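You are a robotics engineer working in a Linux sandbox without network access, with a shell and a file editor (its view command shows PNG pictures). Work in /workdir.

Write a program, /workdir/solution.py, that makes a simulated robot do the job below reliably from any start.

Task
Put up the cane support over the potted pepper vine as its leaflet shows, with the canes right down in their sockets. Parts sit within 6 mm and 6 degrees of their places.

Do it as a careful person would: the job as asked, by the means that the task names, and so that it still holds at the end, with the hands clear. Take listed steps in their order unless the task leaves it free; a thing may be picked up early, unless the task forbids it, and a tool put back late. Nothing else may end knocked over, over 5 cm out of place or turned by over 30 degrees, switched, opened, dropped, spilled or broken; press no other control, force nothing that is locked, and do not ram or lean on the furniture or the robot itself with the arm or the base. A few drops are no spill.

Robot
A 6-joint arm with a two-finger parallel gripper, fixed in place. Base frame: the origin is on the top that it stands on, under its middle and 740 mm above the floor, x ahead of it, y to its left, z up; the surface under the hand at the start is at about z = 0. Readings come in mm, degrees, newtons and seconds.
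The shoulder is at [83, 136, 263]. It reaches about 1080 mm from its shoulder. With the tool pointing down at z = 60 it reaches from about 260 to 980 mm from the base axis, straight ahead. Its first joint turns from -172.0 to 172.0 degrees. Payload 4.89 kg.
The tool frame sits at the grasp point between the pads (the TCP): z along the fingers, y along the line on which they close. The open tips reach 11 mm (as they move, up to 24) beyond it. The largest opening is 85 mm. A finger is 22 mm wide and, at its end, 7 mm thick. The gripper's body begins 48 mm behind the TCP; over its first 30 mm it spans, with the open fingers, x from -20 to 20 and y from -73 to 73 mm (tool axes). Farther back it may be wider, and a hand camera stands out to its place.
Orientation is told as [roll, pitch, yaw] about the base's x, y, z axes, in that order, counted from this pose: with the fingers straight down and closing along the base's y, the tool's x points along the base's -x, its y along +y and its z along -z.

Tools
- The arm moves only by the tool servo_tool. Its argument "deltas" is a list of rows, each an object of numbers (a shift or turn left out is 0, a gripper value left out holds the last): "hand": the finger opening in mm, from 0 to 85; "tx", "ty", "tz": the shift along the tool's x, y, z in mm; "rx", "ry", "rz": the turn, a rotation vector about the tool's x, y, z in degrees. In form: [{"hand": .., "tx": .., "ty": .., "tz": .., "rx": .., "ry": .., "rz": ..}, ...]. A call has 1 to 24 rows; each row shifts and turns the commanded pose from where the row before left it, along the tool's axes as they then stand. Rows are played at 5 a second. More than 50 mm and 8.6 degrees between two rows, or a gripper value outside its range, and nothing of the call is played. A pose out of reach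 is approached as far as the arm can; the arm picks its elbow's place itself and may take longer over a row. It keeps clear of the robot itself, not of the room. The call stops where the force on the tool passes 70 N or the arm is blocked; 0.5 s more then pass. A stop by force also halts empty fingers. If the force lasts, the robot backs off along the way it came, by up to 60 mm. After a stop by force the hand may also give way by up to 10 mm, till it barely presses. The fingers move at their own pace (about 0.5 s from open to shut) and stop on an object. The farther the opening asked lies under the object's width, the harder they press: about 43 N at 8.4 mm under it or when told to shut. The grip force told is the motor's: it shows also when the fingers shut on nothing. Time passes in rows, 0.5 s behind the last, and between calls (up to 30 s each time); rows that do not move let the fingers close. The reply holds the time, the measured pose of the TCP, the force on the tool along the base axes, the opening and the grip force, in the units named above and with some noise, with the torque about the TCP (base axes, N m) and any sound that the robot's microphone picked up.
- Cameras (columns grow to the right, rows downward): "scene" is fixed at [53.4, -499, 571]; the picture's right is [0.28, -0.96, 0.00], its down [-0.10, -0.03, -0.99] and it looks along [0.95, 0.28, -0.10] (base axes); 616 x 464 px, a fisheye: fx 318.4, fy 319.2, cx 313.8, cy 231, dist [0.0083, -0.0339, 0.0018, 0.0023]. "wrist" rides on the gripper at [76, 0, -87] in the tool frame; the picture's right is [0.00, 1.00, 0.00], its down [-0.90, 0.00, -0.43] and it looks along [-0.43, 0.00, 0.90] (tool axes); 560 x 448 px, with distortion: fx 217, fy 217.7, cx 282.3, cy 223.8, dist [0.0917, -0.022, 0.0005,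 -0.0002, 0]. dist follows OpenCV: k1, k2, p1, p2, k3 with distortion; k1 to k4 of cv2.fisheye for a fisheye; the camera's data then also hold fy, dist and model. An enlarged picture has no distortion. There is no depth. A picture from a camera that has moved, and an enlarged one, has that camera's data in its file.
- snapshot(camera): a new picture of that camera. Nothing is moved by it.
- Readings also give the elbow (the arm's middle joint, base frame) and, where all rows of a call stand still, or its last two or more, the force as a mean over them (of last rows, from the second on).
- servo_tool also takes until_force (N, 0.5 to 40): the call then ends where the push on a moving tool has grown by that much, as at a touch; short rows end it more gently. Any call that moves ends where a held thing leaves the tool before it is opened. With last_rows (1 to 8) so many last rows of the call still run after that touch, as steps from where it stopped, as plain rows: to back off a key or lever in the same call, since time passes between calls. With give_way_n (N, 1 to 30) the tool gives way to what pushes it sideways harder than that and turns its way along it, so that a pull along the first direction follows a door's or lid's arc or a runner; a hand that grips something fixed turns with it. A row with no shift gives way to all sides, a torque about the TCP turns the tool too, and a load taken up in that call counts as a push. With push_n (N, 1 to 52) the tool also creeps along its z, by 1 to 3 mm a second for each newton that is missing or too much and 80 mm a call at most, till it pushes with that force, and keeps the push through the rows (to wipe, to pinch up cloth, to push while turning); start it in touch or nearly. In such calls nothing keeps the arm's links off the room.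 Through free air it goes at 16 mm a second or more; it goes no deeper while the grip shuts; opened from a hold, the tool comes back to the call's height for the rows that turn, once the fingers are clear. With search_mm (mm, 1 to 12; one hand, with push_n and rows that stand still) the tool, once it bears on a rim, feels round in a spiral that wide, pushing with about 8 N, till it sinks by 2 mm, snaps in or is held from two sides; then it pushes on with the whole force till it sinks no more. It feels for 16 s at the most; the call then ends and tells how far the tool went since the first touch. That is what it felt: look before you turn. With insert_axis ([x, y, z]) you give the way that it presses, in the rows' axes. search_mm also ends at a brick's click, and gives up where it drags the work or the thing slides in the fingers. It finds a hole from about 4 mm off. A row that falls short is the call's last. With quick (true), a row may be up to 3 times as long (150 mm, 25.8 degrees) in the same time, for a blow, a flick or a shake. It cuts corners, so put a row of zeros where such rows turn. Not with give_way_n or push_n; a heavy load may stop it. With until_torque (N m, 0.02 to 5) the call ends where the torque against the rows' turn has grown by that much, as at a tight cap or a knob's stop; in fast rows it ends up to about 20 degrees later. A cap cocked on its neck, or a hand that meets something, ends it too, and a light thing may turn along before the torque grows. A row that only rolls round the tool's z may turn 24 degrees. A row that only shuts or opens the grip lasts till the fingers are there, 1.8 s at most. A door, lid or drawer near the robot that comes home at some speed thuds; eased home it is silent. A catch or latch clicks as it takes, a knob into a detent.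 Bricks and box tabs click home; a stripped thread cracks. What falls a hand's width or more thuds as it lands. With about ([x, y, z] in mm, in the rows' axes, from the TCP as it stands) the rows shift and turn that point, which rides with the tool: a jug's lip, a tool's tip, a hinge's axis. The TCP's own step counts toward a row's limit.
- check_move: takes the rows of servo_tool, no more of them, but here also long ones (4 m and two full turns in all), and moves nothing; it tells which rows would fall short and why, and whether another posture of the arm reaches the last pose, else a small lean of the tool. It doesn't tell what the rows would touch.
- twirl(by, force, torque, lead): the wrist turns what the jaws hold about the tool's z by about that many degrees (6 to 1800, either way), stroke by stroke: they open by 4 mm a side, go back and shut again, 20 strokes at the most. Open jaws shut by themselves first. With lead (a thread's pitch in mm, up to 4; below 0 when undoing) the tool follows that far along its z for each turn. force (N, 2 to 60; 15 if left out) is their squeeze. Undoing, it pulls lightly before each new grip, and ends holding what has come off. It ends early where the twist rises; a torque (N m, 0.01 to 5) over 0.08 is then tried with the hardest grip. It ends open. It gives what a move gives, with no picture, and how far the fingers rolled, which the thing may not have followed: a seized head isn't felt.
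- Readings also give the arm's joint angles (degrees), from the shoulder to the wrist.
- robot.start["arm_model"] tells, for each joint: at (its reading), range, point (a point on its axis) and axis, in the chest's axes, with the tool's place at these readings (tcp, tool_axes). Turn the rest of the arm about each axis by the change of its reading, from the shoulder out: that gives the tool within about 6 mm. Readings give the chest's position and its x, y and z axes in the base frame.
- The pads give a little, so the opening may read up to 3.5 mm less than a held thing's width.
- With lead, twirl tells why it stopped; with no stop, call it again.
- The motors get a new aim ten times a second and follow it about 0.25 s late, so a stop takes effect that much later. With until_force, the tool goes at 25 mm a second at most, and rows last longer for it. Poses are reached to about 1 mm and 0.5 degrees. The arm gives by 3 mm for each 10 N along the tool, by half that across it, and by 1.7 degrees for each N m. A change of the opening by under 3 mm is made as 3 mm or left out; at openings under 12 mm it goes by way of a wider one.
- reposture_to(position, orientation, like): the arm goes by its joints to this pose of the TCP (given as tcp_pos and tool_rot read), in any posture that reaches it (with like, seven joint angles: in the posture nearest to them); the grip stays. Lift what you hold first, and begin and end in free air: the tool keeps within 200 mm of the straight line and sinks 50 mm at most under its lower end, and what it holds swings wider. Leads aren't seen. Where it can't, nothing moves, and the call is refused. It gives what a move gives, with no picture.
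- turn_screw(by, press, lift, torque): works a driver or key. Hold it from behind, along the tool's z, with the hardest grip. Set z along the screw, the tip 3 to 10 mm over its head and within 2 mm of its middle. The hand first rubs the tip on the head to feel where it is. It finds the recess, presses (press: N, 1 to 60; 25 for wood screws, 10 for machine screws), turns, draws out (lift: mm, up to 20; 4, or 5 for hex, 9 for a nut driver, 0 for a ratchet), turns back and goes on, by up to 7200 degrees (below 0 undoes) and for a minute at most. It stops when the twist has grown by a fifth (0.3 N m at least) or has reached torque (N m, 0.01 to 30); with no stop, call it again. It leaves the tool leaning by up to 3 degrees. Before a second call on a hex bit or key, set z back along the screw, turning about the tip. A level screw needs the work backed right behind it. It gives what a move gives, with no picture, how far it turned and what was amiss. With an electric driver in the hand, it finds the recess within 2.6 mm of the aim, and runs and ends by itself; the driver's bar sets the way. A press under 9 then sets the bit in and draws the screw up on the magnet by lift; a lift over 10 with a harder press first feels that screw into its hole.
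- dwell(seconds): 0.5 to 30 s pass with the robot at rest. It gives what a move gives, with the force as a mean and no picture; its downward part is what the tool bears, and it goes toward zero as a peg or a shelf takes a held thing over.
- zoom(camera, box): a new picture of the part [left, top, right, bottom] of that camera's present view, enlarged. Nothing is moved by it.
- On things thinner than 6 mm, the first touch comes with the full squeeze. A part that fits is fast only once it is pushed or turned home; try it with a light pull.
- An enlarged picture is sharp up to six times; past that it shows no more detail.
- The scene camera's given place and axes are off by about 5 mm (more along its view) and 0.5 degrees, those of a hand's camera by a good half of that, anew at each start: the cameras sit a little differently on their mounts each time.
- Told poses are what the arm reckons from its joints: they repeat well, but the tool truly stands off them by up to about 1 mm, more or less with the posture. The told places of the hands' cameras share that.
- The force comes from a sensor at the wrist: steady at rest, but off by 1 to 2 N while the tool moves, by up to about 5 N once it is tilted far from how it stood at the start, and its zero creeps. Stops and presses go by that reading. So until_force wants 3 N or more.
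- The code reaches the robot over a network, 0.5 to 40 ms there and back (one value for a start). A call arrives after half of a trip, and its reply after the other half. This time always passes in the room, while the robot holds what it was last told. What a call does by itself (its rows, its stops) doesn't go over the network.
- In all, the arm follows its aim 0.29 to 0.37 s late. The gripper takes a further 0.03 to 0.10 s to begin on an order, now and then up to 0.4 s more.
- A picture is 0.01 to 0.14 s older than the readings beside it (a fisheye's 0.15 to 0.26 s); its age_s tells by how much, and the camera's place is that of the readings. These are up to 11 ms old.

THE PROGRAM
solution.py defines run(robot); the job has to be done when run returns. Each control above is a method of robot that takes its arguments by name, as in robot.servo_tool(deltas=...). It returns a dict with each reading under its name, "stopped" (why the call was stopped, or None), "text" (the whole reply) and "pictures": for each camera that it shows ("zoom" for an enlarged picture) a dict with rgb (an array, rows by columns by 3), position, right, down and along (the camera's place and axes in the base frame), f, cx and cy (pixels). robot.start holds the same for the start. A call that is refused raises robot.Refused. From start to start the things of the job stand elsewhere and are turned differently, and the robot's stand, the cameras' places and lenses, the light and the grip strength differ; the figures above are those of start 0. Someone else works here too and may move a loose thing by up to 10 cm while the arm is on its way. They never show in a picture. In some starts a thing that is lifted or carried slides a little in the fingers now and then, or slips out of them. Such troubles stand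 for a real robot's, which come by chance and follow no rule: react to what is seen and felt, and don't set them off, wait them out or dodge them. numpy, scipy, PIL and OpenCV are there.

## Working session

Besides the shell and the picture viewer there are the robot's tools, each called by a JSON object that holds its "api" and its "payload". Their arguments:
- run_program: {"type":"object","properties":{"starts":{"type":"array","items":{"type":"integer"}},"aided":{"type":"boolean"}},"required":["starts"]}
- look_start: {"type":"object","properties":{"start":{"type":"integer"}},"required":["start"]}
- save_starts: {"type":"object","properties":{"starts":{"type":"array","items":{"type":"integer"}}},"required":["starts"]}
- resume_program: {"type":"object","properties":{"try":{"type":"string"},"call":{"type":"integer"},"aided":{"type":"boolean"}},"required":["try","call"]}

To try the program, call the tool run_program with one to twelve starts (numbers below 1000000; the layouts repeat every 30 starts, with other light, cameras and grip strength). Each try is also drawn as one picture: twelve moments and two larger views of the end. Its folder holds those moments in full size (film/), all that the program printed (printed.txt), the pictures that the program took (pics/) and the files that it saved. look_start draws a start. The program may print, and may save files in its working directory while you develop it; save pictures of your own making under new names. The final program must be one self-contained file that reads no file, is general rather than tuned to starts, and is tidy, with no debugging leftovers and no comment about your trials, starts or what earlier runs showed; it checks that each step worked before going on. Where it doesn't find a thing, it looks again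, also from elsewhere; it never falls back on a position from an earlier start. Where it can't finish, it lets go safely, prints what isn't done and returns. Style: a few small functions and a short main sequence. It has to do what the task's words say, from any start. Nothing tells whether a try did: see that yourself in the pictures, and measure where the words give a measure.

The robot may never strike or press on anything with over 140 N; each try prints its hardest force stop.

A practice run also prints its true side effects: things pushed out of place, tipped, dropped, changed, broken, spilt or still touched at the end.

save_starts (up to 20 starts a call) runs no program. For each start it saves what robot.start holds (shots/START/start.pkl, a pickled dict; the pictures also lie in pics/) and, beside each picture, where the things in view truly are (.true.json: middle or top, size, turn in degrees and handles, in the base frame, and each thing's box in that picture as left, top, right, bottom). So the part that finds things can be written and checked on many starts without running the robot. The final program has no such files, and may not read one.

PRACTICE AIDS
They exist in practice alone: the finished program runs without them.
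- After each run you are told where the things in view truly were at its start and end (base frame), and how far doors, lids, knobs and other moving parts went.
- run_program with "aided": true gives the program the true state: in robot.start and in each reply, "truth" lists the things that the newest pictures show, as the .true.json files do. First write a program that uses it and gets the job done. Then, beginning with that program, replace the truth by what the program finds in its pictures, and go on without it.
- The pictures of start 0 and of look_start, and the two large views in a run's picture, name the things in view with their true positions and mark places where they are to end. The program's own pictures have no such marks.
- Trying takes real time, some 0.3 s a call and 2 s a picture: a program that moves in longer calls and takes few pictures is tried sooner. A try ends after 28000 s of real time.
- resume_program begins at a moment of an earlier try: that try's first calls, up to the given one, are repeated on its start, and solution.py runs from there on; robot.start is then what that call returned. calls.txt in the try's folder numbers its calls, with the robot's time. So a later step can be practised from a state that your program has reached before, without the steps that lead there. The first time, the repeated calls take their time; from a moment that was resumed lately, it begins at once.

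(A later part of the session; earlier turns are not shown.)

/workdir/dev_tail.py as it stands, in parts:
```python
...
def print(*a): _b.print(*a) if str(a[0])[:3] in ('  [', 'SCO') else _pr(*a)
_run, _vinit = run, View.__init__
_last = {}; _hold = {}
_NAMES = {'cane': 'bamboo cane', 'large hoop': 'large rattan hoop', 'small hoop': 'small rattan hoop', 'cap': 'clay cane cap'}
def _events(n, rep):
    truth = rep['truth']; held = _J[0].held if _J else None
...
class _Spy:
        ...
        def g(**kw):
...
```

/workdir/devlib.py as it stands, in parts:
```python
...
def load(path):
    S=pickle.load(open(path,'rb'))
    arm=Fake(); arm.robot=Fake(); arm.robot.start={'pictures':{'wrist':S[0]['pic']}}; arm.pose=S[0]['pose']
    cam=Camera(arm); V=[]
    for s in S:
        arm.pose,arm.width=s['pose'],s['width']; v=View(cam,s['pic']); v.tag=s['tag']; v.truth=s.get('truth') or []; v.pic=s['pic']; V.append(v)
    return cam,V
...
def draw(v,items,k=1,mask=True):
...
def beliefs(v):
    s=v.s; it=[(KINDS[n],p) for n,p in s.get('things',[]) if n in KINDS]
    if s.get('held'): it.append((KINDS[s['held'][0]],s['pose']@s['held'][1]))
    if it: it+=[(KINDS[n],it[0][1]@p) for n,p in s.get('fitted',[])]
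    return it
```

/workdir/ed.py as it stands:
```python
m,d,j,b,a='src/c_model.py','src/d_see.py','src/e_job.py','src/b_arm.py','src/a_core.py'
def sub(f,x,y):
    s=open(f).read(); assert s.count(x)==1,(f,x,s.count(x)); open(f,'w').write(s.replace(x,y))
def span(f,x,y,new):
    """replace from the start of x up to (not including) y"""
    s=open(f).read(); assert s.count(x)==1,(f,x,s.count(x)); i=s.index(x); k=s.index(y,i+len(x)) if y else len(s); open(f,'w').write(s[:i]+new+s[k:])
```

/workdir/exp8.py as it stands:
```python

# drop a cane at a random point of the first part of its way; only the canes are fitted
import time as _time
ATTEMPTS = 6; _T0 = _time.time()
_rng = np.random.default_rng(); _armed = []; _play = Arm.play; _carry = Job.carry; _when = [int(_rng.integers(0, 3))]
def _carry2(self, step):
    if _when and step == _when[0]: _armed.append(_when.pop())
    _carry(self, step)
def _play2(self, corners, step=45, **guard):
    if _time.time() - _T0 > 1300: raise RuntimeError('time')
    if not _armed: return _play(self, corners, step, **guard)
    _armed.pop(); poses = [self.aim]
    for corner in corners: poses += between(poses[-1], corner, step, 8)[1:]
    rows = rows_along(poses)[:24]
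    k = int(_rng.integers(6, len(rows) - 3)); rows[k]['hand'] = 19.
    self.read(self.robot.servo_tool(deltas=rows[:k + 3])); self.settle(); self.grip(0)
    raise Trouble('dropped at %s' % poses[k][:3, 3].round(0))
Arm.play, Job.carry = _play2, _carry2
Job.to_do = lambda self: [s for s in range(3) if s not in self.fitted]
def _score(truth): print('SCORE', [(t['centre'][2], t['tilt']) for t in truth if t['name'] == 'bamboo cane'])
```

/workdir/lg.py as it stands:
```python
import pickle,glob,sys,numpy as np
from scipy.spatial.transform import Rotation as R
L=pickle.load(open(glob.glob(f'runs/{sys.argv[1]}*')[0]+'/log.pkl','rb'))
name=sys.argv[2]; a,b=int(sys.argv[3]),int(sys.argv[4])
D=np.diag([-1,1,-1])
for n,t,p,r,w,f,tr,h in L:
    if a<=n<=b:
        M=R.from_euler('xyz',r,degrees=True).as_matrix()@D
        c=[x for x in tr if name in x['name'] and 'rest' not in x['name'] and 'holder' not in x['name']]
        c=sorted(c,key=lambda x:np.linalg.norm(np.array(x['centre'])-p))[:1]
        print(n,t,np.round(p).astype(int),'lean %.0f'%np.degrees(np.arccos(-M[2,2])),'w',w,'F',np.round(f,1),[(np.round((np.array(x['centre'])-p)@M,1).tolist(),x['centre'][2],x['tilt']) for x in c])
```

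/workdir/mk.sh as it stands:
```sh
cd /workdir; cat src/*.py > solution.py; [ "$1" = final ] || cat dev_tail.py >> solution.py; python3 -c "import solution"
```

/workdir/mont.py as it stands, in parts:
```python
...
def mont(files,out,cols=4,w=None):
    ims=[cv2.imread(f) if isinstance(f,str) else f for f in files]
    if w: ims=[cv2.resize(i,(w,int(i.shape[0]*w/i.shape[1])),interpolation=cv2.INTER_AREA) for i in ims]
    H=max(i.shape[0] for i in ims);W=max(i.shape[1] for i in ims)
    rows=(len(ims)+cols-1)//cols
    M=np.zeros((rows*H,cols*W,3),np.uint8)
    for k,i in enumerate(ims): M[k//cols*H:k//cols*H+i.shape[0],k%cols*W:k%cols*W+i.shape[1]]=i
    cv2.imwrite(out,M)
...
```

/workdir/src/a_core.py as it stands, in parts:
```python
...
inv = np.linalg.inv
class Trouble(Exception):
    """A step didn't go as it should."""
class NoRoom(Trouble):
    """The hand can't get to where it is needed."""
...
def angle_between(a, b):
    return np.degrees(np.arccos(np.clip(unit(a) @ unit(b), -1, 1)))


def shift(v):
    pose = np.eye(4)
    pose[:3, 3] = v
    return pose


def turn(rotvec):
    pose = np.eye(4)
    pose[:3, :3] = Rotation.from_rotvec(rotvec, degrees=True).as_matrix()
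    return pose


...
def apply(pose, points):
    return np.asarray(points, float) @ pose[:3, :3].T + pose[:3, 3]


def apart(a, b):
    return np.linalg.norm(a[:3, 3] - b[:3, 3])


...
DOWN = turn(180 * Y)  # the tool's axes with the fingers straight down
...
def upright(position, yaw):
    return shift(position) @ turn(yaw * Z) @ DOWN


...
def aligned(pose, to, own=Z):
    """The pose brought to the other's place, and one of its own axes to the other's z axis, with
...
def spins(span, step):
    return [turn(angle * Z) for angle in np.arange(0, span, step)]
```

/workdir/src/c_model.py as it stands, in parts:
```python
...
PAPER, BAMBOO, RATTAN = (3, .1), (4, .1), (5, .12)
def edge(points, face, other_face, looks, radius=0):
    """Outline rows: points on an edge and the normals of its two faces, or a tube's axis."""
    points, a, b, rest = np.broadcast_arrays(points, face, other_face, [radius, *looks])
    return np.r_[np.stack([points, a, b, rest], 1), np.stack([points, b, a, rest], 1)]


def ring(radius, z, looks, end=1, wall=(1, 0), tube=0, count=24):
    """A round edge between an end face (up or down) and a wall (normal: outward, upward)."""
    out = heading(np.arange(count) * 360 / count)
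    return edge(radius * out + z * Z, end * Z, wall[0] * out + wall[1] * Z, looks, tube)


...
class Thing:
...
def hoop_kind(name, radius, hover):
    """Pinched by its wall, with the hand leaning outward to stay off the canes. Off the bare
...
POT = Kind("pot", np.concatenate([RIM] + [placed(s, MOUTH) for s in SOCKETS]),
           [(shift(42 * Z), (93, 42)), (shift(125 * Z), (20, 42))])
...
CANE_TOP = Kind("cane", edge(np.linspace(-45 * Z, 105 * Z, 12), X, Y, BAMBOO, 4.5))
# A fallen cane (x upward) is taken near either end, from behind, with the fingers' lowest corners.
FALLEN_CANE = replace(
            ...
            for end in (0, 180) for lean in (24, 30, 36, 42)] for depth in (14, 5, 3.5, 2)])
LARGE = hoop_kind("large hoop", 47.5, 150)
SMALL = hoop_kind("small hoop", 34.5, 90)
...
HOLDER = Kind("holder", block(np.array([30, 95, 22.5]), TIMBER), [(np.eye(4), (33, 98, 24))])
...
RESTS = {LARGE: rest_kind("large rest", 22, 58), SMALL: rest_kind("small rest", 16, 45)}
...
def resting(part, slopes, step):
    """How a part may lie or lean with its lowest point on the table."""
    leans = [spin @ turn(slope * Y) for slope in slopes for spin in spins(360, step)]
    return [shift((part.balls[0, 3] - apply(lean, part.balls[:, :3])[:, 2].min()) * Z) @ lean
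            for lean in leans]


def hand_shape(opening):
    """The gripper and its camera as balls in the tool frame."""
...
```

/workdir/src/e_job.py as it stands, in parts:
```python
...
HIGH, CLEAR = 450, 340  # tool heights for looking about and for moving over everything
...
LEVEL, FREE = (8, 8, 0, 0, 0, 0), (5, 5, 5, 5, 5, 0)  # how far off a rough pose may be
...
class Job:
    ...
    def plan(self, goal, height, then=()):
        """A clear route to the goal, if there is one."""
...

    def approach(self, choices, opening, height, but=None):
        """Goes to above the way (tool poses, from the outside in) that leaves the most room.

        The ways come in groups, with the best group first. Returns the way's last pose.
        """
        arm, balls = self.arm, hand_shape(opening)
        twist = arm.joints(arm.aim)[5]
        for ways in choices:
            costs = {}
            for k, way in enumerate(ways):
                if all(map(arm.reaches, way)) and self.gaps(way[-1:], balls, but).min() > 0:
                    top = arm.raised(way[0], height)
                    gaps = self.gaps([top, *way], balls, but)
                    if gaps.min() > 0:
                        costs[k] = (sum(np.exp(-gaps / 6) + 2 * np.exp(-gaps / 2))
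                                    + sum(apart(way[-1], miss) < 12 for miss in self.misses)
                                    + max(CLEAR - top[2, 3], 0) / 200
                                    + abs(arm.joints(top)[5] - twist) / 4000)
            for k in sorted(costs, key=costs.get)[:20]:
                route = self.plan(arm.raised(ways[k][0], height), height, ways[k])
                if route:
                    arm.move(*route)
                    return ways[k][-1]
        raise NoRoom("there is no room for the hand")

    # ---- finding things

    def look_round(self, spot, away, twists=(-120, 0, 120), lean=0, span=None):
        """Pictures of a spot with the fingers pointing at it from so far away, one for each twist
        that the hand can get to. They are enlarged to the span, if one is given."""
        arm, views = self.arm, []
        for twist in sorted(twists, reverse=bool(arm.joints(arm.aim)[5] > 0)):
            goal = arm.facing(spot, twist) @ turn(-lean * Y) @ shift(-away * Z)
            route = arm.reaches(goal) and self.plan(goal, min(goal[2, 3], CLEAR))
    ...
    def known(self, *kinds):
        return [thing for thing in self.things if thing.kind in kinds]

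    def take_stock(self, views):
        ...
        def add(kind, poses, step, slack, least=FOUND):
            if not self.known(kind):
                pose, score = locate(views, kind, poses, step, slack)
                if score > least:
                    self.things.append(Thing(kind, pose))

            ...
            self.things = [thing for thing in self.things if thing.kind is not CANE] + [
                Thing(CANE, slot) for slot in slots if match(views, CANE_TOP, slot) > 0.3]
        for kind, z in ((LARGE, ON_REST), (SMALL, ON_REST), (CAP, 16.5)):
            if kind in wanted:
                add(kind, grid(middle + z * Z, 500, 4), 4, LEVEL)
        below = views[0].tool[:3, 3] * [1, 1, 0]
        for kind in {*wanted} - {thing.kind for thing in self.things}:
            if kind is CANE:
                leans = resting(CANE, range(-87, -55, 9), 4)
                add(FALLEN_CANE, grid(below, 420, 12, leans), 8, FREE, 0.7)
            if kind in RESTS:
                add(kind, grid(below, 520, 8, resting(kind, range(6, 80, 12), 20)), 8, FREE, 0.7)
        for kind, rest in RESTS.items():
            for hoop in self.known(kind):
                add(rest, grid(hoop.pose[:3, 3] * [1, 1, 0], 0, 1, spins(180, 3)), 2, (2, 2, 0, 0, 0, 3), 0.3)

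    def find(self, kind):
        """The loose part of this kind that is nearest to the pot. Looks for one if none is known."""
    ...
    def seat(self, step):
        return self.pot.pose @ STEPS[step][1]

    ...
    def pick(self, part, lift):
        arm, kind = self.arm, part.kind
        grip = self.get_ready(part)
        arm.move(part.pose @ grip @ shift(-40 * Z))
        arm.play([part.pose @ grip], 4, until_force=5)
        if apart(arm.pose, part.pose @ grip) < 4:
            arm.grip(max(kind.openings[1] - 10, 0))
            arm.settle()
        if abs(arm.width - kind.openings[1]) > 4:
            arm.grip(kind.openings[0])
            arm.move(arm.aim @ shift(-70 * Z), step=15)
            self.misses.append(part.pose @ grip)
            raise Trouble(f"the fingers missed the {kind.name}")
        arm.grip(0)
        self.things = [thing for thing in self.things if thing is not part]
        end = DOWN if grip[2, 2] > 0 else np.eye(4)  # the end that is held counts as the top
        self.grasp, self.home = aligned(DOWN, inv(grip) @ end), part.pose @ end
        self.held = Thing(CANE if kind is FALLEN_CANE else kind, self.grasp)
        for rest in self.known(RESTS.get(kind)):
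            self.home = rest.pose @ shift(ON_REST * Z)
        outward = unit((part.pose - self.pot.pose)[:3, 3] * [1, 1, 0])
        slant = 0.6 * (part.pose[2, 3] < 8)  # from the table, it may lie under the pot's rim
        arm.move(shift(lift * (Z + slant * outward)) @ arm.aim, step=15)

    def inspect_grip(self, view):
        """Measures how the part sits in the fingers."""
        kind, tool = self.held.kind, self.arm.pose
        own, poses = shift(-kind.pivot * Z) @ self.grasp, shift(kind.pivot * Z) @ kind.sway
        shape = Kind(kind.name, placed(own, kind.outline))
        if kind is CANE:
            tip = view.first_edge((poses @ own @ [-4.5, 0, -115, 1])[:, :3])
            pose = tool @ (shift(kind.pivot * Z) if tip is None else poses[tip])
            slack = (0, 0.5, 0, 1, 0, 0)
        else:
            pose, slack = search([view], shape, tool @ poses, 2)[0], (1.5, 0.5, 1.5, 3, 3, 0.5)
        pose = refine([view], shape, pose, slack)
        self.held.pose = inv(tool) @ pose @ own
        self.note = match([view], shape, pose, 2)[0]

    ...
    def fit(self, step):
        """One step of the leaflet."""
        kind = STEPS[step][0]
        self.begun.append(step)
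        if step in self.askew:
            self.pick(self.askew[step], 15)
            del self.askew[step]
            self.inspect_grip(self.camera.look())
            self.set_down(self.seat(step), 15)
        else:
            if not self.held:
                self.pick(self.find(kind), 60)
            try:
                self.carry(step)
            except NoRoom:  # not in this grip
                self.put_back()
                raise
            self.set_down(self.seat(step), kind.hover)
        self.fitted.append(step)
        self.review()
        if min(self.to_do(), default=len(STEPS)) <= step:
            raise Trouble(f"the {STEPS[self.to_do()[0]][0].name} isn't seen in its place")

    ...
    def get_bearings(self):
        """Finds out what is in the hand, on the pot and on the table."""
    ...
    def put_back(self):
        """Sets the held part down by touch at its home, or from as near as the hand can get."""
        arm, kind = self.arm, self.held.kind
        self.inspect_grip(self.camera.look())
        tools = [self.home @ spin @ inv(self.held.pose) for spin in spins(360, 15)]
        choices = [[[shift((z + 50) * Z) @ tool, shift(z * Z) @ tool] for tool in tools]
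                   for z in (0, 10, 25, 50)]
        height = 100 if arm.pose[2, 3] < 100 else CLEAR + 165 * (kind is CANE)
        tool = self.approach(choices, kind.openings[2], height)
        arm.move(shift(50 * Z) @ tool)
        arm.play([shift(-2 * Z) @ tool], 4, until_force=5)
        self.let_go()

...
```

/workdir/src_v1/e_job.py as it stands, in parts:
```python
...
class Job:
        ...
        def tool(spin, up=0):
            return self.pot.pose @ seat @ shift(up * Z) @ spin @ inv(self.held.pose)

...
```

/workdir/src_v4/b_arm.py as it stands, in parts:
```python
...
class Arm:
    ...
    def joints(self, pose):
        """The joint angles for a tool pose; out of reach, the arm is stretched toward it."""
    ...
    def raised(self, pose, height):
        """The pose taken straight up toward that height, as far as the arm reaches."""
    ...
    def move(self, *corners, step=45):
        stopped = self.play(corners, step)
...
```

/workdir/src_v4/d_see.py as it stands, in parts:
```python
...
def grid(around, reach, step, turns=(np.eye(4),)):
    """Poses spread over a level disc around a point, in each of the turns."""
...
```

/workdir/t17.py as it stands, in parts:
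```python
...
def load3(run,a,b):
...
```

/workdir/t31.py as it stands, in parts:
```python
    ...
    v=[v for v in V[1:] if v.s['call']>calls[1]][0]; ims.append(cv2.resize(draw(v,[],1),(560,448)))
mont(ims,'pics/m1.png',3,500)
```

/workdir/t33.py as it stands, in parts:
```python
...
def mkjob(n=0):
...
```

```bash
cd /workdir && cat > e17.py <<'EOF'
from ed import *
span(m, '# A fallen cane (x upward)', 'LARGE = hoop_kind(', '''# A fallen cane, with x upward. It is taken by an end that stands free, else nipped crosswise.
FALLEN_CANE = replace(
    CANE, openings=(24, 9, 17), sway=[np.eye(4)],
    outline=np.r_[edge(np.linspace(-105 * Z, 105 * Z, 12), X, Y, BAMBOO, 4.5),
                  ring(4.5, 115, BAMBOO, count=6), ring(4.5, -115, BAMBOO, -1, count=6)],
    grips=[[turn(end * X) @ shift(z * Z) @ turn(lean * Y) @ upright(depth * Z, 180)
            for end, z, lean in product((0, 180), places, leans)]
           for places, leans, depth in (((95,), (12, 24, 32, 40), 8),
                                        (range(-90, 91, 15), (90,), 20.2))])
''')
span(j, '    def approach(self, choices', '    # ---- finding things', '''    def cost(self, way, balls, height, but=None):
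        """How awkward a way (tool poses, from the outside in) is: infinitely, if it isn't clear."""
        arm = self.arm
        if not all(map(arm.reaches, way)) or self.gaps(way[-1:], balls, but).min() < 0:
            return np.inf
        top = arm.raised(way[0], height)
        gaps = self.gaps([top, *way], balls, but)
        if gaps.min() < 0:
            return np.inf
        return (sum(np.exp(-gaps / 6) + 2 * np.exp(-gaps / 2))
                + sum(apart(way[-1], miss) < 12 for miss in self.misses)
                + max(CLEAR - top[2, 3], 0) / 200
                + abs(arm.joints(top)[5] - arm.joints(arm.aim)[5]) / 4000)

    def approach(self, choices, opening, height, but=None):
        """Goes to above the least awkward way, out of groups of ways with the best group first.

        Returns the way's last pose.
        """
        arm, balls = self.arm, hand_shape(opening)
        for ways in choices:
            costs = [self.cost(way, balls, height, but) for way in ways]
            for k in np.argsort(costs)[:min(np.isfinite(costs).sum(), 20)]:
                route = self.plan(arm.raised(ways[k][0], height), height, ways[k])
                if route:
                    arm.move(*route)
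                    return ways[k][-1]
        raise NoRoom("there is no room for the hand")

''')
sub(j, '''                leans = resting(CANE, range(-87, -55, 9), 4)
''', '''                leans = resting(CANE, range(-88, -55, 9), 4)
                for holder in self.known(HOLDER):
                    add(FALLEN_CANE, grid(apply(holder.pose, 22.5 * Z), 150, 8, leans), 8, FREE, 0.7)
''')
sub(j, '''        self.held = Thing(CANE if kind is FALLEN_CANE else kind, self.grasp)
''', '''        by_end = kind is FALLEN_CANE and abs(grip[2, 2]) > 0.5
        self.held = Thing(CANE if by_end else kind, self.grasp)
''')
sub(j, '''    def inspect_grip(self, view):''', '''    def fetch(self, kind):
        """Gets a part of this kind into the hand, in a grip in which it can be fitted."""
        for _ in range(3):
            if not self.held:
                self.pick(self.find(kind), 60)
            if self.held.kind is kind:
                return
            self.lay_across_holder()
        raise Trouble("the fallen cane can't be taken by its end")

    def lay_across_holder(self):
        """Lays the held cane down with its ends free, so that there is room to take one."""
        def cost(home):
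            grips = home @ FALLEN_CANE.grips[0]
            return min(self.cost([grip @ shift(-70 * Z), grip], balls, CLEAR) for grip in grips)

        balls = hand_shape(FALLEN_CANE.openings[0])
        for holder in self.known(HOLDER):
            self.home = min((holder.pose @ shift([0, y, 27]) @ turn(yaw * Z) @ turn(-90 * Y)
                             for y, yaw in product((-32, 32), range(-45, 46, 15))), key=cost)
        self.put_back()
        self.get_bearings()

    def inspect_grip(self, view):''')
sub(j, '''            if not self.held:
                self.pick(self.find(kind), 60)
            try:
''', '''            self.fetch(kind)
            try:
''')
sub(j, 'for z in (0, 10, 25, 50)]', 'for z in (0, 3, 10, 25, 50)]')
sub(j, '''        height = 100 if arm.pose[2, 3] < 100 else CLEAR + 165 * (kind is CANE)
''', '''        nearby = arm.pose[2, 3] < 100 and kind in RESTS
        height = 100 if nearby else CLEAR + 165 * (kind is CANE)
''')
EOF
python3 e17.py && cat > t34.py <<'EOF'
from t33 import *
from multiprocessing import Pool
LAY=pickle.load(open('layouts.pkl','rb'))
def one(n):
    job=mkjob(n); arm=job.arm; job.things=[Thing(KINDS[k],p) for k,p in LAY[n] if k!='cane']; job.pot=job.known(POT)[0]; job.fitted=[0,1]
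    def mvv(*c,**k): arm.aim=arm.pose=c[-1]
    arm.move=mvv; arm.width=9
    job.put_back=job.get_bearings=lambda:None
    job.lay_across_holder(); out=[n,job.home[:3,3]]
    try:
        grip=inv(job.home)@job.approach([[[job.home@g@shift(-70*Z),job.home@g] for g in FALLEN_CANE.grips[0]]],24,CLEAR)
        out+=['lean %.0f'%np.degrees(np.arccos(abs(grip[2,2]))),'gap %.0f'%job.gaps([job.home@grip],hand_shape(24)).min()]
        arm.aim=arm.pose=shift(60*Z)@job.home@grip
        end = DOWN if grip[2, 2] > 0 else np.eye(4)
        job.held=Thing(CANE,aligned(DOWN, inv(grip) @ end)); seat=job.seat(2)
        tools = [seat @ spin @ inv(job.held.pose) for spin in spins(360, 5)]
        tools = [tool for tool in tools if angle_between(tool[:3, 1], -seat[:3, 1]) < 28]
        ways = [[shift(CANE.hover * seat[:3, 2]) @ tool, tool, tool @ shift(-50 * Z), tool] for tool in tools]
        t=job.approach([ways],17,CLEAR+165); out+=['seat gap %.0f'%job.gaps([t],hand_shape(17)).min()]
    except NoRoom: out.append('NOROOM')
    return out
with Pool(2) as P:
    for o in P.map(one,sorted(LAY)): print(*o)
EOF
time python3 t34.py
```

```text
0 [ 749. -258.   49.] lean 40 gap 11 seat gap 9
1 [ 609. -156.   49.] lean 40 gap 10 seat gap 9
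2 [ 657. -141.   49.] lean 40 gap 11 seat gap 9
3 [ 721. -355.   50.] lean 40 gap 11 seat gap 9
4 [ 757. -278.   50.] lean 40 gap 11 seat gap 9
5 [ 742. -261.   50.] lean 40 gap 11 seat gap 9
6 [274.  35.  50.] lean 32 gap 11 seat gap 9
7 [338.  -6.  49.] lean 40 gap 11 seat gap 9
8 [ 660. -478.   50.] NOROOM
9 [ 461. -186.   49.] lean 40 gap 11 seat gap 9
10 [ 764. -232.   50.] lean 40 gap 3 seat gap 9
11 [ 192. -268.   49.] lean 32 gap 11 seat gap 9
12 [ 762. -346.   49.] lean 40 gap 11 seat gap 9
13 [ 736. -415.   49.] lean 40 gap 11 seat gap 9
14 [ 656. -217.   49.] lean 40 gap 11 seat gap 9
15 [ 789. -166.   49.] lean 40 gap 11 seat gap 9
16 [ 710. -241.   49.] lean 32 gap 11 seat gap 9
17 [ 692. -191.   50.] lean 40 gap 11 seat gap 9
18 [ 710. -402.   50.] lean 40 gap 11 seat gap 9
19 [ 412. -160.   50.] lean 40 gap 11 seat gap 9
20 [ 700. -254.   49.] lean 40 gap 10 seat gap 9
21 [ 421. -164.   50.] lean 40 gap 11 seat gap 9
22 [ 610. -165.   49.] lean 40 gap 11 seat gap 9
23 [ 685. -229.   49.] lean 40 gap 11 seat gap 9
24 [ 384. -223.   49.] lean 40 gap 11 seat gap 9
25 [ 691. -353.   50.] lean 40 gap 10 seat gap 9
26 [ 728. -399.   49.] lean 40 gap 10 seat gap 9
27 [ 760. -202.   50.] lean 40 gap 2 seat gap 9
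28 [ 698. -192.   49.] lean 40 gap 11 seat gap 9
29 [ 780. -217.   49.] lean 40 gap 11 seat gap 9
real	0m16.661s
user	0m31.145s
sys	0m0.159s
```

```bash
cd /workdir && python3 - <<'EOF'
from ed import *
sub(j,'product((-32, 32), range(-45, 46, 15))','product((-60, 0, 60), range(0, 180, 15))')
sub(m,'(12, 24, 32, 40)','(12, 26, 36)')
EOF
python3 t34.py | awk '{printf "%s | ", $0} END {print ""}' | sed 's/\[[^]]*\]//g'; sh mk.sh && cat exp8.py >> solution.py
```

```text
0  lean 36 gap 11 seat gap 9 | 1  lean 36 gap 11 seat gap 9 | 2  lean 36 gap 11 seat gap 9 | 3  lean 36 gap 11 seat gap 9 | 4  lean 36 gap 11 seat gap 9 | 5  lean 36 gap 11 seat gap 9 | 6  lean 36 gap 11 NOROOM | 7  lean 36 gap 11 seat gap 9 | 8  lean 36 gap 11 seat gap 9 | 9  lean 36 gap 11 seat gap 9 | 10  lean 36 gap 11 seat gap 9 | 11  lean 36 gap 11 seat gap 9 | 12  lean 36 gap 11 seat gap 9 | 13  lean 36 gap 11 seat gap 9 | 14  lean 36 gap 11 seat gap 9 | 15  lean 36 gap 11 seat gap 9 | 16  lean 36 gap 11 seat gap 9 | 17  lean 36 gap 11 seat gap 9 | 18  lean 36 gap 11 seat gap 9 | 19  lean 36 gap 11 seat gap 9 | 20  lean 36 gap 11 seat gap 9 | 21  lean 36 gap 11 NOROOM | 22  lean 36 gap 11 seat gap 9 | 23  lean 36 gap 11 seat gap 9 | 24  lean 36 gap 11 NOROOM | 25  lean 36 gap 11 seat gap 9 | 26  lean 36 gap 11 seat gap 9 | 27  lean 36 gap 11 seat gap 9 | 28  lean 36 gap 11 seat gap 9 | 29  lean 36 gap 11 seat gap 9 | 
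```

{"api": "run_program", "payload": {"starts": [275,276,277,278,279,280], "aided": true}}

```text
start 275: the program ran to its end; ended at 796 s after 496 calls; force stops 0; side effects: none; picture: runs/060_start275/film.png
truly, at the start (base frame, mm): pepper vine pot middle [461.0, -251.0, 84.0], turned 177.0 degrees; bamboo cane middle [728.0, -228.0, 120.0], turned -155.0 degrees; bamboo cane middle [755.0, -287.0, 120.0], turned -155.0 degrees; bamboo cane middle [783.0, -346.0, 120.0], turned -155.0 degrees; large rattan hoop middle [264.0, -286.0, 16.0], turned 178.0 degrees; small rattan hoop middle [615.0, -377.0, 16.0], turned -179.0 degrees; clay cane cap middle [626.0, -175.0, 17.0], turned -150.0 degrees
truly, at the end (base frame, mm): pepper vine pot middle [461.0, -251.0, 84.0], turned 177.0 degrees; bamboo cane middle [458.0, -288.0, 142.0], turned -18.0 degrees; bamboo cane middle [493.0, -233.0, 142.0], turned -27.0 degrees; bamboo cane middle [429.0, -230.0, 142.0], turned 95.0 degrees; large rattan hoop middle [264.0, -286.0, 16.0], turned 178.0 degrees; small rattan hoop middle [615.0, -377.0, 16.0], turned -179.0 degrees; clay cane cap middle [626.0, -175.0, 17.0], turned -150.0 degrees
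  [47] INHAND cane [  0.   0. 105.] -> [-126.  -43.  417.] z 120.0 tilt 0 w 0.0
  [47] Trouble: dropped at [ 627. -268.  526.].
  [199] EXAM z 5.0 tilt 90 rough [-4.  2. -1.] err [-1.3 -0.2 -0.5] -0.0 match 0.88 views 4
  [215] GRIPFIT cane err [ 0. -1. -2.] tilt err -1 match 0.26
  [265] EXAM z 49.0 tilt 90 rough [ 1. -6. -3.] err [-0.9 -0.4  0.4] -0.1 match 0.99 views 3
  [294] Trouble: the cane doesn't stay where it is.
  [335] EXAM z 49.0 tilt 90 rough [ 0. -7. -1.] err [-0.8 -0.5  0.3] -0.2 match 0.98 views 3
  [351] GRIPFIT cane err [-0. -1.  1.] tilt err 0 match 0.37
  [400] EXAM z 49.0 tilt 90 rough [-0. -6. -1.] err [-1.1 -0.9  0.5] 0.2 match 0.98 views 3
  [432] GRIPFIT cane err [10.  2. -6.] tilt err 6 match 0.70
  [444] Trouble: the cane didn't come to rest in its place (28 mm).
  [449] GRIPFIT cane err [10.  2. -7.] tilt err 6 match 0.71
  [461] Trouble: the cane didn't come to rest in its place (27 mm).
  [466] GRIPFIT cane err [ 9.  2. -7.] tilt err 6 match 0.74
  [477] INHAND cane [56. -0. 85.] -> [53. -1. 88.] z 142.0 tilt 12 w 9.0
  [496] The cane support is up.
SCORE [(142.0, 13), (142.0, 12), (142.0, 12)]

start 276: the program ran to its end; ended at 714 s after 416 calls; force stops 0; side effects: none; picture: runs/060_start276/film.png
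truly, at the start (base frame, mm): pepper vine pot middle [507.0, -165.0, 84.0], turned -49.0 degrees; bamboo cane middle [246.0, 21.0, 120.0], turned -63.0 degrees; bamboo cane middle [304.0, 50.0, 120.0], turned -63.0 degrees; bamboo cane middle [362.0, 79.0, 120.0], turned -63.0 degrees; large rattan hoop middle [628.0, -357.0, 16.0], turned -77.0 degrees; small rattan hoop middle [598.0, 20.0, 16.0], turned -76.0 degrees; clay cane cap middle [300.0, -241.0, 17.0], turned 162.0 degrees; small hoop rest middle [598.0, 20.0, 6.0], turned -76.0 degrees; large hoop rest middle [628.0, -357.0, 6.0], turned -77.0 degrees
truly, at the end (base frame, mm): pepper vine pot middle [507.0, -165.0, 84.0], turned -49.0 degrees; bamboo cane middle [217.0, 10.0, 37.0], turned 33.0 degrees; bamboo cane middle [471.0, -153.0, 142.0], turned -113.0 degrees; bamboo cane middle [535.0, -141.0, 142.0], turned 125.0 degrees; large rattan hoop middle [628.0, -357.0, 16.0], turned -77.0 degrees; small rattan hoop middle [598.0, 20.0, 16.0], turned -76.0 degrees; clay cane cap middle [300.0, -241.0, 17.0], turned 162.0 degrees; cane holder middle [282.0, 86.0, 23.0], turned -84.0 degrees
  [135] INHAND cane [  0.   0. 105.] -> [-92. 139. 390.] z 142.0 tilt 12 w 0.0
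  [135] Trouble: dropped at [307. -29. 522.].
  [173] EXAM z 4.0 tilt 90 rough [ 1. -1.  3.] err [0.3 0.7 0.5] 0.0 match 0.97 views 2
  [193] INHAND cane [60. -0. 20.] -> [59. -0.  9.] z 110.0 tilt 83 w 8.8
  [232] CHECK ; no clear posture reaches the last pose from here; it does with the tool turned by [-15.0, 1.0, 0.0] degrees about the base axes)
  [233] CHECK ; no clear posture reaches the last pose from here; it does with the tool turned by [-15.0, 1.0, 0.0] degrees about the base axes)
  [245] EXAM z 49.0 tilt 90 rough [-1.  3.  2.] err [-0.1 -0.4  1.2] 0.0 match 0.99 views 2
  [263] INHAND cane [56.  0. 85.] -> [-30.   1.  95.] z 425.0 tilt 30 w 8.8
  [264] INHAND cane [-30.   1.  95.] -> [33. -0. 96.] z 77.0 tilt 74 w 8.8
  [264] EVENT cane holder [304.  50.  23.] -> [282.  86.  23.] yaw -63.0 -84.0 tilt 0
  [265] INHAND cane [33. -0. 96.] -> [55.  0. 84.] z 49.0 tilt 88 w 8.8
  [269] Trouble: there is no room for the hand.
  [302] EXAM z 37.0 tilt 73 rough [0. 4. 2.] err [-3.2  2.7  0.4] 2.7 match 0.99 views 1
  [302] Trouble: there is no room for the hand.
  [335] EXAM z 37.0 tilt 73 rough [0. 5. 2.] err [-2.3  7.2  4.9] 8.9 match 0.97 views 1
  [341] Trouble: the cane isn't where it was.
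  [376] EXAM z 37.0 tilt 73 rough [2. 4. 5.] err [11.4 -7.7  7.5] -16.0 match 0.96 views 1
  [382] Trouble: the cane isn't where it was.
  [415] EXAM z 37.0 tilt 73 rough [1. 4. 4.] err [-5.1 -2.1 -6.8] -16.0 match 0.96 views 1
  [415] Trouble: there is no room for the hand.
  [416] Not in place: cane.
SCORE [(37.0, 73), (142.0, 12), (142.0, 12)]

start 277: the program ran to its end; ended at 940 s after 428 calls; force stops 0; side effects: none; picture: runs/060_start277/film.png
truly, at the start (base frame, mm): pepper vine pot middle [591.0, -101.0, 84.0], turned -49.0 degrees; bamboo cane middle [322.0, -35.0, 120.0], turned -30.0 degrees; bamboo cane middle [354.0, 21.0, 120.0], turned -30.0 degrees; bamboo cane middle [387.0, 77.0, 120.0], turned -30.0 degrees; large rattan hoop middle [688.0, -298.0, 16.0], turned -43.0 degrees; small rattan hoop middle [544.0, 80.0, 16.0], turned -63.0 degrees; clay cane cap middle [432.0, -185.0, 17.0], turned -55.0 degrees; cane holder middle [354.0, 21.0, 23.0], turned -30.0 degrees; small hoop rest middle [544.0, 80.0, 6.0], turned -63.0 degrees
truly, at the end (base frame, mm): pepper vine pot middle [546.0, -70.0, 84.0], turned -49.0 degrees; bamboo cane middle [511.0, -57.0, 142.0], turned -129.0 degrees; bamboo cane middle [575.0, -46.0, 142.0], turned 141.0 degrees; bamboo cane middle [549.0, 10.0, 5.0], turned -86.0 degrees; large rattan hoop middle [688.0, -298.0, 16.0], turned -43.0 degrees; small rattan hoop middle [555.0, 67.0, 16.0], turned -82.0 degrees; clay cane cap middle [432.0, -185.0, 17.0], turned -55.0 degrees
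  [19] EVENT pepper vine pot [ 591. -101.   84.] -> [546. -70.  84.] yaw -49.0 -49.0 tilt 0
  [29] Trouble: the pictures of the pot don't agree.
  [118] EVENT small rattan hoop [544.  80.  16.] -> [550.  69.  31.] yaw -63.0 -65.0 tilt 50
  [119] EVENT small rattan hoop [550.  69.  31.] -> [555.  67.  16.] yaw -65.0 -82.0 tilt 0
  [120] INHAND cane [  0.   0. 105.] -> [   4. -143.  365.] z 142.0 tilt 13 w 0.0
  [120] Trouble: dropped at [456.  31. 519.].
  [229] EXAM z 5.0 tilt 90 rough [-0. -1. -6.] err [-0.3 -0.5 -0.5] 0.0 match 0.70 views 3
  [229] Trouble: there is no room for the hand.
  [296] EXAM z 5.0 tilt 90 rough [-0. -1. -5.] err [-0.1 -0.2 -0.5] 0.0 match 0.71 views 3
  [296] Trouble: there is no room for the hand.
  [361] EXAM z 5.0 tilt 90 rough [-0. -0. -5.] err [-0.3 -0.6 -0.5] -0.0 match 0.70 views 3
  [361] Trouble: there is no room for the hand.
  [427] EXAM z 5.0 tilt 90 rough [-0. -1. -4.] err [-0.2 -0.  -0.5] 0.0 match 0.72 views 3
  [427] Trouble: there is no room for the hand.
  [428] Not in place: cane.
SCORE [(142.0, 13), (142.0, 13), (5.0, 90)]

start 278: the program ran to its end; ended at 478 s after 301 calls; force stops 0; side effects: none; picture: runs/060_start278/film.png
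truly, at the start (base frame, mm): pepper vine pot middle [371.0, -359.0, 84.0], turned -174.0 degrees; bamboo cane middle [670.0, -383.0, 120.0], turned 173.0 degrees; bamboo cane middle [662.0, -448.0, 120.0], turned 173.0 degrees; bamboo cane middle [654.0, -512.0, 120.0], turned 173.0 degrees; large rattan hoop middle [154.0, -296.0, 16.0], turned 173.0 degrees; small rattan hoop middle [550.0, -486.0, 16.0], turned -165.0 degrees; clay cane cap middle [392.0, -198.0, 17.0], turned 29.0 degrees
truly, at the end (base frame, mm): pepper vine pot middle [371.0, -359.0, 84.0], turned -174.0 degrees; bamboo cane middle [402.0, -337.0, 142.0], turned -30.0 degrees; bamboo cane middle [375.0, -396.0, 142.0], turned -76.0 degrees; bamboo cane middle [337.0, -343.0, 142.0], turned 89.0 degrees; large rattan hoop middle [154.0, -296.0, 16.0], turned 173.0 degrees; small rattan hoop middle [550.0, -486.0, 16.0], turned -165.0 degrees; clay cane cap middle [392.0, -198.0, 17.0], turned 29.0 degrees
  [92] INHAND cane [  0.   0. 105.] -> [-79.  -2. 355.] z 142.0 tilt 12 w 0.0
  [92] Trouble: dropped at [ 444. -397.  518.].
  [189] EXAM z 69.0 tilt 80 rough [1. 1. 3.] err [-0.4  1.2  0.6] 0.1 match 1.00 views 3
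  [255] EXAM z 49.0 tilt 90 rough [ 2. -1. -2.] err [0.3 0.3 0.8] -0.0 match 0.98 views 3
  [301] The cane support is up.
SCORE [(142.0, 12), (142.0, 12), (142.0, 12)]

start 279: the program ran to its end; ended at 452 s after 275 calls; force stops 0; side effects: none; picture: runs/060_start279/film.png
truly, at the start (base frame, mm): pepper vine pot middle [310.0, -483.0, 84.0], turned -100.0 degrees; bamboo cane middle [363.0, -193.0, 120.0], turned -86.0 degrees; bamboo cane middle [427.0, -188.0, 120.0], turned -86.0 degrees; bamboo cane middle [492.0, -184.0, 120.0], turned -86.0 degrees; large rattan hoop middle [340.0, -688.0, 16.0], turned -86.0 degrees; small rattan hoop middle [351.0, -301.0, 16.0], turned -108.0 degrees; clay cane cap middle [561.0, -439.0, 17.0], turned 52.0 degrees; large hoop rest middle [340.0, -688.0, 6.0], turned -86.0 degrees
truly, at the end (base frame, mm): pepper vine pot middle [310.0, -483.0, 84.0], turned -100.0 degrees; bamboo cane middle [296.0, -448.0, 142.0], turned -165.0 degrees; bamboo cane middle [286.0, -511.0, 142.0], turned 164.0 degrees; bamboo cane middle [346.0, -490.0, 142.0], turned 138.0 degrees; large rattan hoop middle [340.0, -688.0, 16.0], turned -86.0 degrees; small rattan hoop middle [351.0, -301.0, 16.0], turned -108.0 degrees; clay cane cap middle [561.0, -439.0, 17.0], turned 52.0 degrees
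  [133] INHAND cane [  0.  -0. 105.] -> [-173.  158.  346.] z 142.0 tilt 13 w 0.0
  [133] Trouble: dropped at [ 484. -214.  504.].
  [169] EXAM z 46.0 tilt 68 rough [-4. -4.  6.] err [-0.7  0.4  1.2] -0.2 match 1.00 views 2
  [229] EXAM z 49.0 tilt 90 rough [-1. -1.  3.] err [-0.2  0.2  0.1] 0.2 match 1.00 views 2
  [275] The cane support is up.
SCORE [(142.0, 13), (142.0, 12), (142.0, 12)]

start 280: the program ran to its end; ended at 518 s after 321 calls; force stops 0; side effects: none; picture: runs/060_start280/film.png
truly, at the start (base frame, mm): pepper vine pot middle [466.0, -284.0, 84.0], turned 180.0 degrees; bamboo cane middle [759.0, -203.0, 120.0], turned -171.0 degrees; bamboo cane middle [769.0, -267.0, 120.0], turned -171.0 degrees; bamboo cane middle [779.0, -331.0, 120.0], turned -171.0 degrees; large rattan hoop middle [285.0, -222.0, 16.0], turned -146.0 degrees; small rattan hoop middle [586.0, -444.0, 16.0], turned 158.0 degrees; clay cane cap middle [542.0, -118.0, 17.0], turned -86.0 degrees
truly, at the end (base frame, mm): pepper vine pot middle [466.0, -284.0, 84.0], turned 180.0 degrees; bamboo cane middle [434.0, -265.0, 142.0], turned 70.0 degrees; bamboo cane middle [498.0, -265.0, 142.0], turned 159.0 degrees; bamboo cane middle [466.0, -321.0, 142.0], turned -145.0 degrees; large rattan hoop middle [285.0, -222.0, 16.0], turned -146.0 degrees; small rattan hoop middle [586.0, -444.0, 16.0], turned 158.0 degrees; clay cane cap middle [542.0, -118.0, 17.0], turned -86.0 degrees
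  [154] INHAND cane [ -0.   0. 105.] -> [  70. -207.  351.] z 142.0 tilt 12 w 0.0
  [154] Trouble: dropped at [ 721. -334.  487.].
  [196] EXAM z 5.0 tilt 90 rough [ 1. -2. -2.] err [ 0.1  0.  -0.5] 0.0 match 0.90 views 3
  [262] EXAM z 49.0 tilt 90 rough [ 7. -2. -6.] err [0.3 0.3 0.6] -0.1 match 0.95 views 3
  [290] Trouble: the cane didn't come to rest in its place (26 mm).
  [321] The cane support is up.
SCORE [(142.0, 12), (142.0, 13), (142.0, 12)]
```

```bash
cd /workdir && python3 lg.py 060_start276 bamboo 255 269; grep -n "" runs/060_start276/calls.txt | sed -n 255,269p | cut -d: -f2 | tr '\n' ';'; python3 lg.py 060_start275 bamboo 424 445;  cat > t35.py <<'EOF'
from t17 import *
ims=[]
for run,a,b in (('060_start276',258,264),('060_start275',428,440),('060_start275',270,278)):
    for v in load3(run,a,b)[:3]:
        it=[(k if k is not CANE or p[2,3]>60 else FALLEN_CANE,p) for k,p in beliefs(v)]
        im=cv2.resize(draw(v,it,1),(560,448)); cv2.putText(im,f'{run[-3:]} {v.tag} c{v.s["call"]}',(5,18),0,.6,(0,255,255),2); ims.append(im)
mont(ims,'pics/m1.png',3,500)
EOF
python3 t35.py
```

```text
255 403.8 [294 -68  55] lean 54 w 24.3 F [ 0.8 -1.4  0. ] [([54.9, 0.5, 86.3], 49.0, 90)]
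256 404.9 [294 -68  55] lean 54 w 8.8 F [ 0.7 -1.3  0.2] [([55.6, 0.2, 87.0], 49.0, 90)]
257 405.9 [294 -68  55] lean 54 w 8.8 F [ 0.5 -1.2 -0.1] [([55.6, 0.2, 87.0], 49.0, 90)]
258 406.8 [294 -68  55] lean 54 w 8.8 F [ 0.6 -1.3  0.1] [([56.3, 0.1, 86.3], 50.0, 90)]
259 408.5 [294 -68 114] lean 54 w 8.8 F [-0.2 -1.3 -0.6] [([55.7, -0.2, 86.0], 109.0, 90)]
260 410.8 [294 -68 114] lean 54 w 8.8 F [-0.3 -1.1 -0.2] [([55.7, -0.3, 86.0], 109.0, 90)]
263 414.0 [295 -68 504] lean 55 w 8.8 F [ 0.1 -0.8  0. ] [([-29.5, 1.0, 95.5], 425.0, 30)]
264 416.5 [293 -68 106] lean 55 w 8.8 F [-1.  -0.8  1.4] [([32.8, -0.1, 96.3], 77.0, 74)]
265 419.8 [294 -69  53] lean 54 w 8.8 F [ 0.7 -1.4  2.4] [([54.8, 0.3, 83.7], 49.0, 88)]
266 420.8 [294 -69  53] lean 54 w 17.6 F [ 0.  -0.9  1.3] [([50.5, -8.4, 92.9], 40.0, 72)]
267 422.3 [ 310 -106   82] lean 54 w 17.6 F [ 0.2 -0.8 -0.3] [([48.8, -33.5, 142.9], 38.0, 73)]
268 424.2 [ 311 -104  340] lean 54 w 17.6 F [ 0.1 -0.9 -0.2] [([-224.7, 126.5, 26.6], 142.0, 12)]
269 425.5 [ 311 -105  340] lean 54 w 84.8 F [ 0.  -1.4 -0.4] [([-224.5, 126.6, 26.5], 142.0, 12)]
255 403.8 s servo_tool;256 404.9 s servo_tool;257 405.9 s dwell;258 406.8 s servo_tool;259 408.5 s servo_tool;260 410.8 s dwell;261 410.8 s snapshot;262 411.1 s check_move;263 414.0 s servo_tool;264 416.5 s servo_tool;265 419.8 s servo_tool;266 420.8 s servo_tool;267 422.3 s servo_tool;268 424.2 s servo_tool;269 425.5 s servo_tool;424 691.8 [ 714 -134   54] lean 54 w 9.0 F [ 1.7 -1.5 -0.9] [([55.8, -1.0, 84.2], 50.0, 90)]
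425 692.8 [ 714 -134   54] lean 54 w 9.0 F [ 2.1 -1.7 -0.8] [([55.8, -0.9, 84.2], 50.0, 90)]
426 693.8 [ 714 -134   54] lean 54 w 9.0 F [ 1.7 -1.6 -0.5] [([55.8, -0.9, 84.2], 50.0, 90)]
427 695.5 [ 714 -134  114] lean 54 w 9.0 F [ 2.5 -1.3 -1.2] [([55.1, -1.0, 84.7], 109.0, 90)]
429 701.4 [ 500 -244  471] lean 6 w 9.0 F [ 0.8  0.2 -0.3] [([54.8, -0.8, 84.7], 381.0, 30)]
430 703.3 [ 458 -234  505] lean 26 w 9.0 F [ 0.5 -0.7 -0.6] [([54.7, -0.5, 84.8], 405.0, 12)]
431 704.4 [ 459 -234  504] lean 26 w 9.0 F [ 0.6 -0.9 -1. ] [([54.6, -0.4, 84.7], 405.0, 12)]
433 705.7 [ 455 -232  420] lean 32 w 9.0 F [-0.1 -0.4 -0.2] [([55.3, -0.7, 85.1], 319.0, 8)]
434 706.8 [ 455 -232  420] lean 32 w 9.0 F [-0.3 -0.6  0. ] [([55.3, -0.7, 85.1], 319.0, 8)]
436 708.0 [ 455 -232  420] lean 25 w 9.0 F [ 0.1 -0.7  0.4] [([54.8, -1.0, 84.5], 321.0, 13)]
437 709.0 [ 455 -232  420] lean 25 w 9.0 F [-0.1 -0.2  0.3] [([54.9, -0.8, 85.5], 320.0, 13)]
439 710.1 [ 455 -232  420] lean 25 w 9.0 F [-0.1 -0.5 -0.5] [([54.0, -1.0, 84.9], 321.0, 13)]
440 715.7 [ 455 -252  328] lean 25 w 9.0 F [-0.2 -0.5 -0.5] [([55.0, -0.5, 84.5], 229.0, 13)]
441 717.2 [ 455 -256  312] lean 25 w 9.0 F [-0.2 -0.2 -0.4] [([54.5, -1.1, 85.1], 213.0, 13)]
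442 718.2 [ 455 -256  312] lean 25 w 9.0 F [-0.1  0.  -0.2] [([55.0, -0.2, 84.8], 213.0, 13)]
443 721.8 [ 454 -265  270] lean 25 w 9.0 F [ 1.1 -0.7  1.1] [([54.0, -0.7, 86.0], 170.0, 12)]
444 724.7 [ 456 -231  420] lean 25 w 9.0 F [ 0.4 -0.6 -0.6] [([54.0, -0.6, 85.4], 320.0, 12)]
445 725.8 [ 456 -231  420] lean 25 w 9.0 F [ 0.2 -0.7 -0.7] [([53.9, -0.6, 85.9], 320.0, 12)]
```

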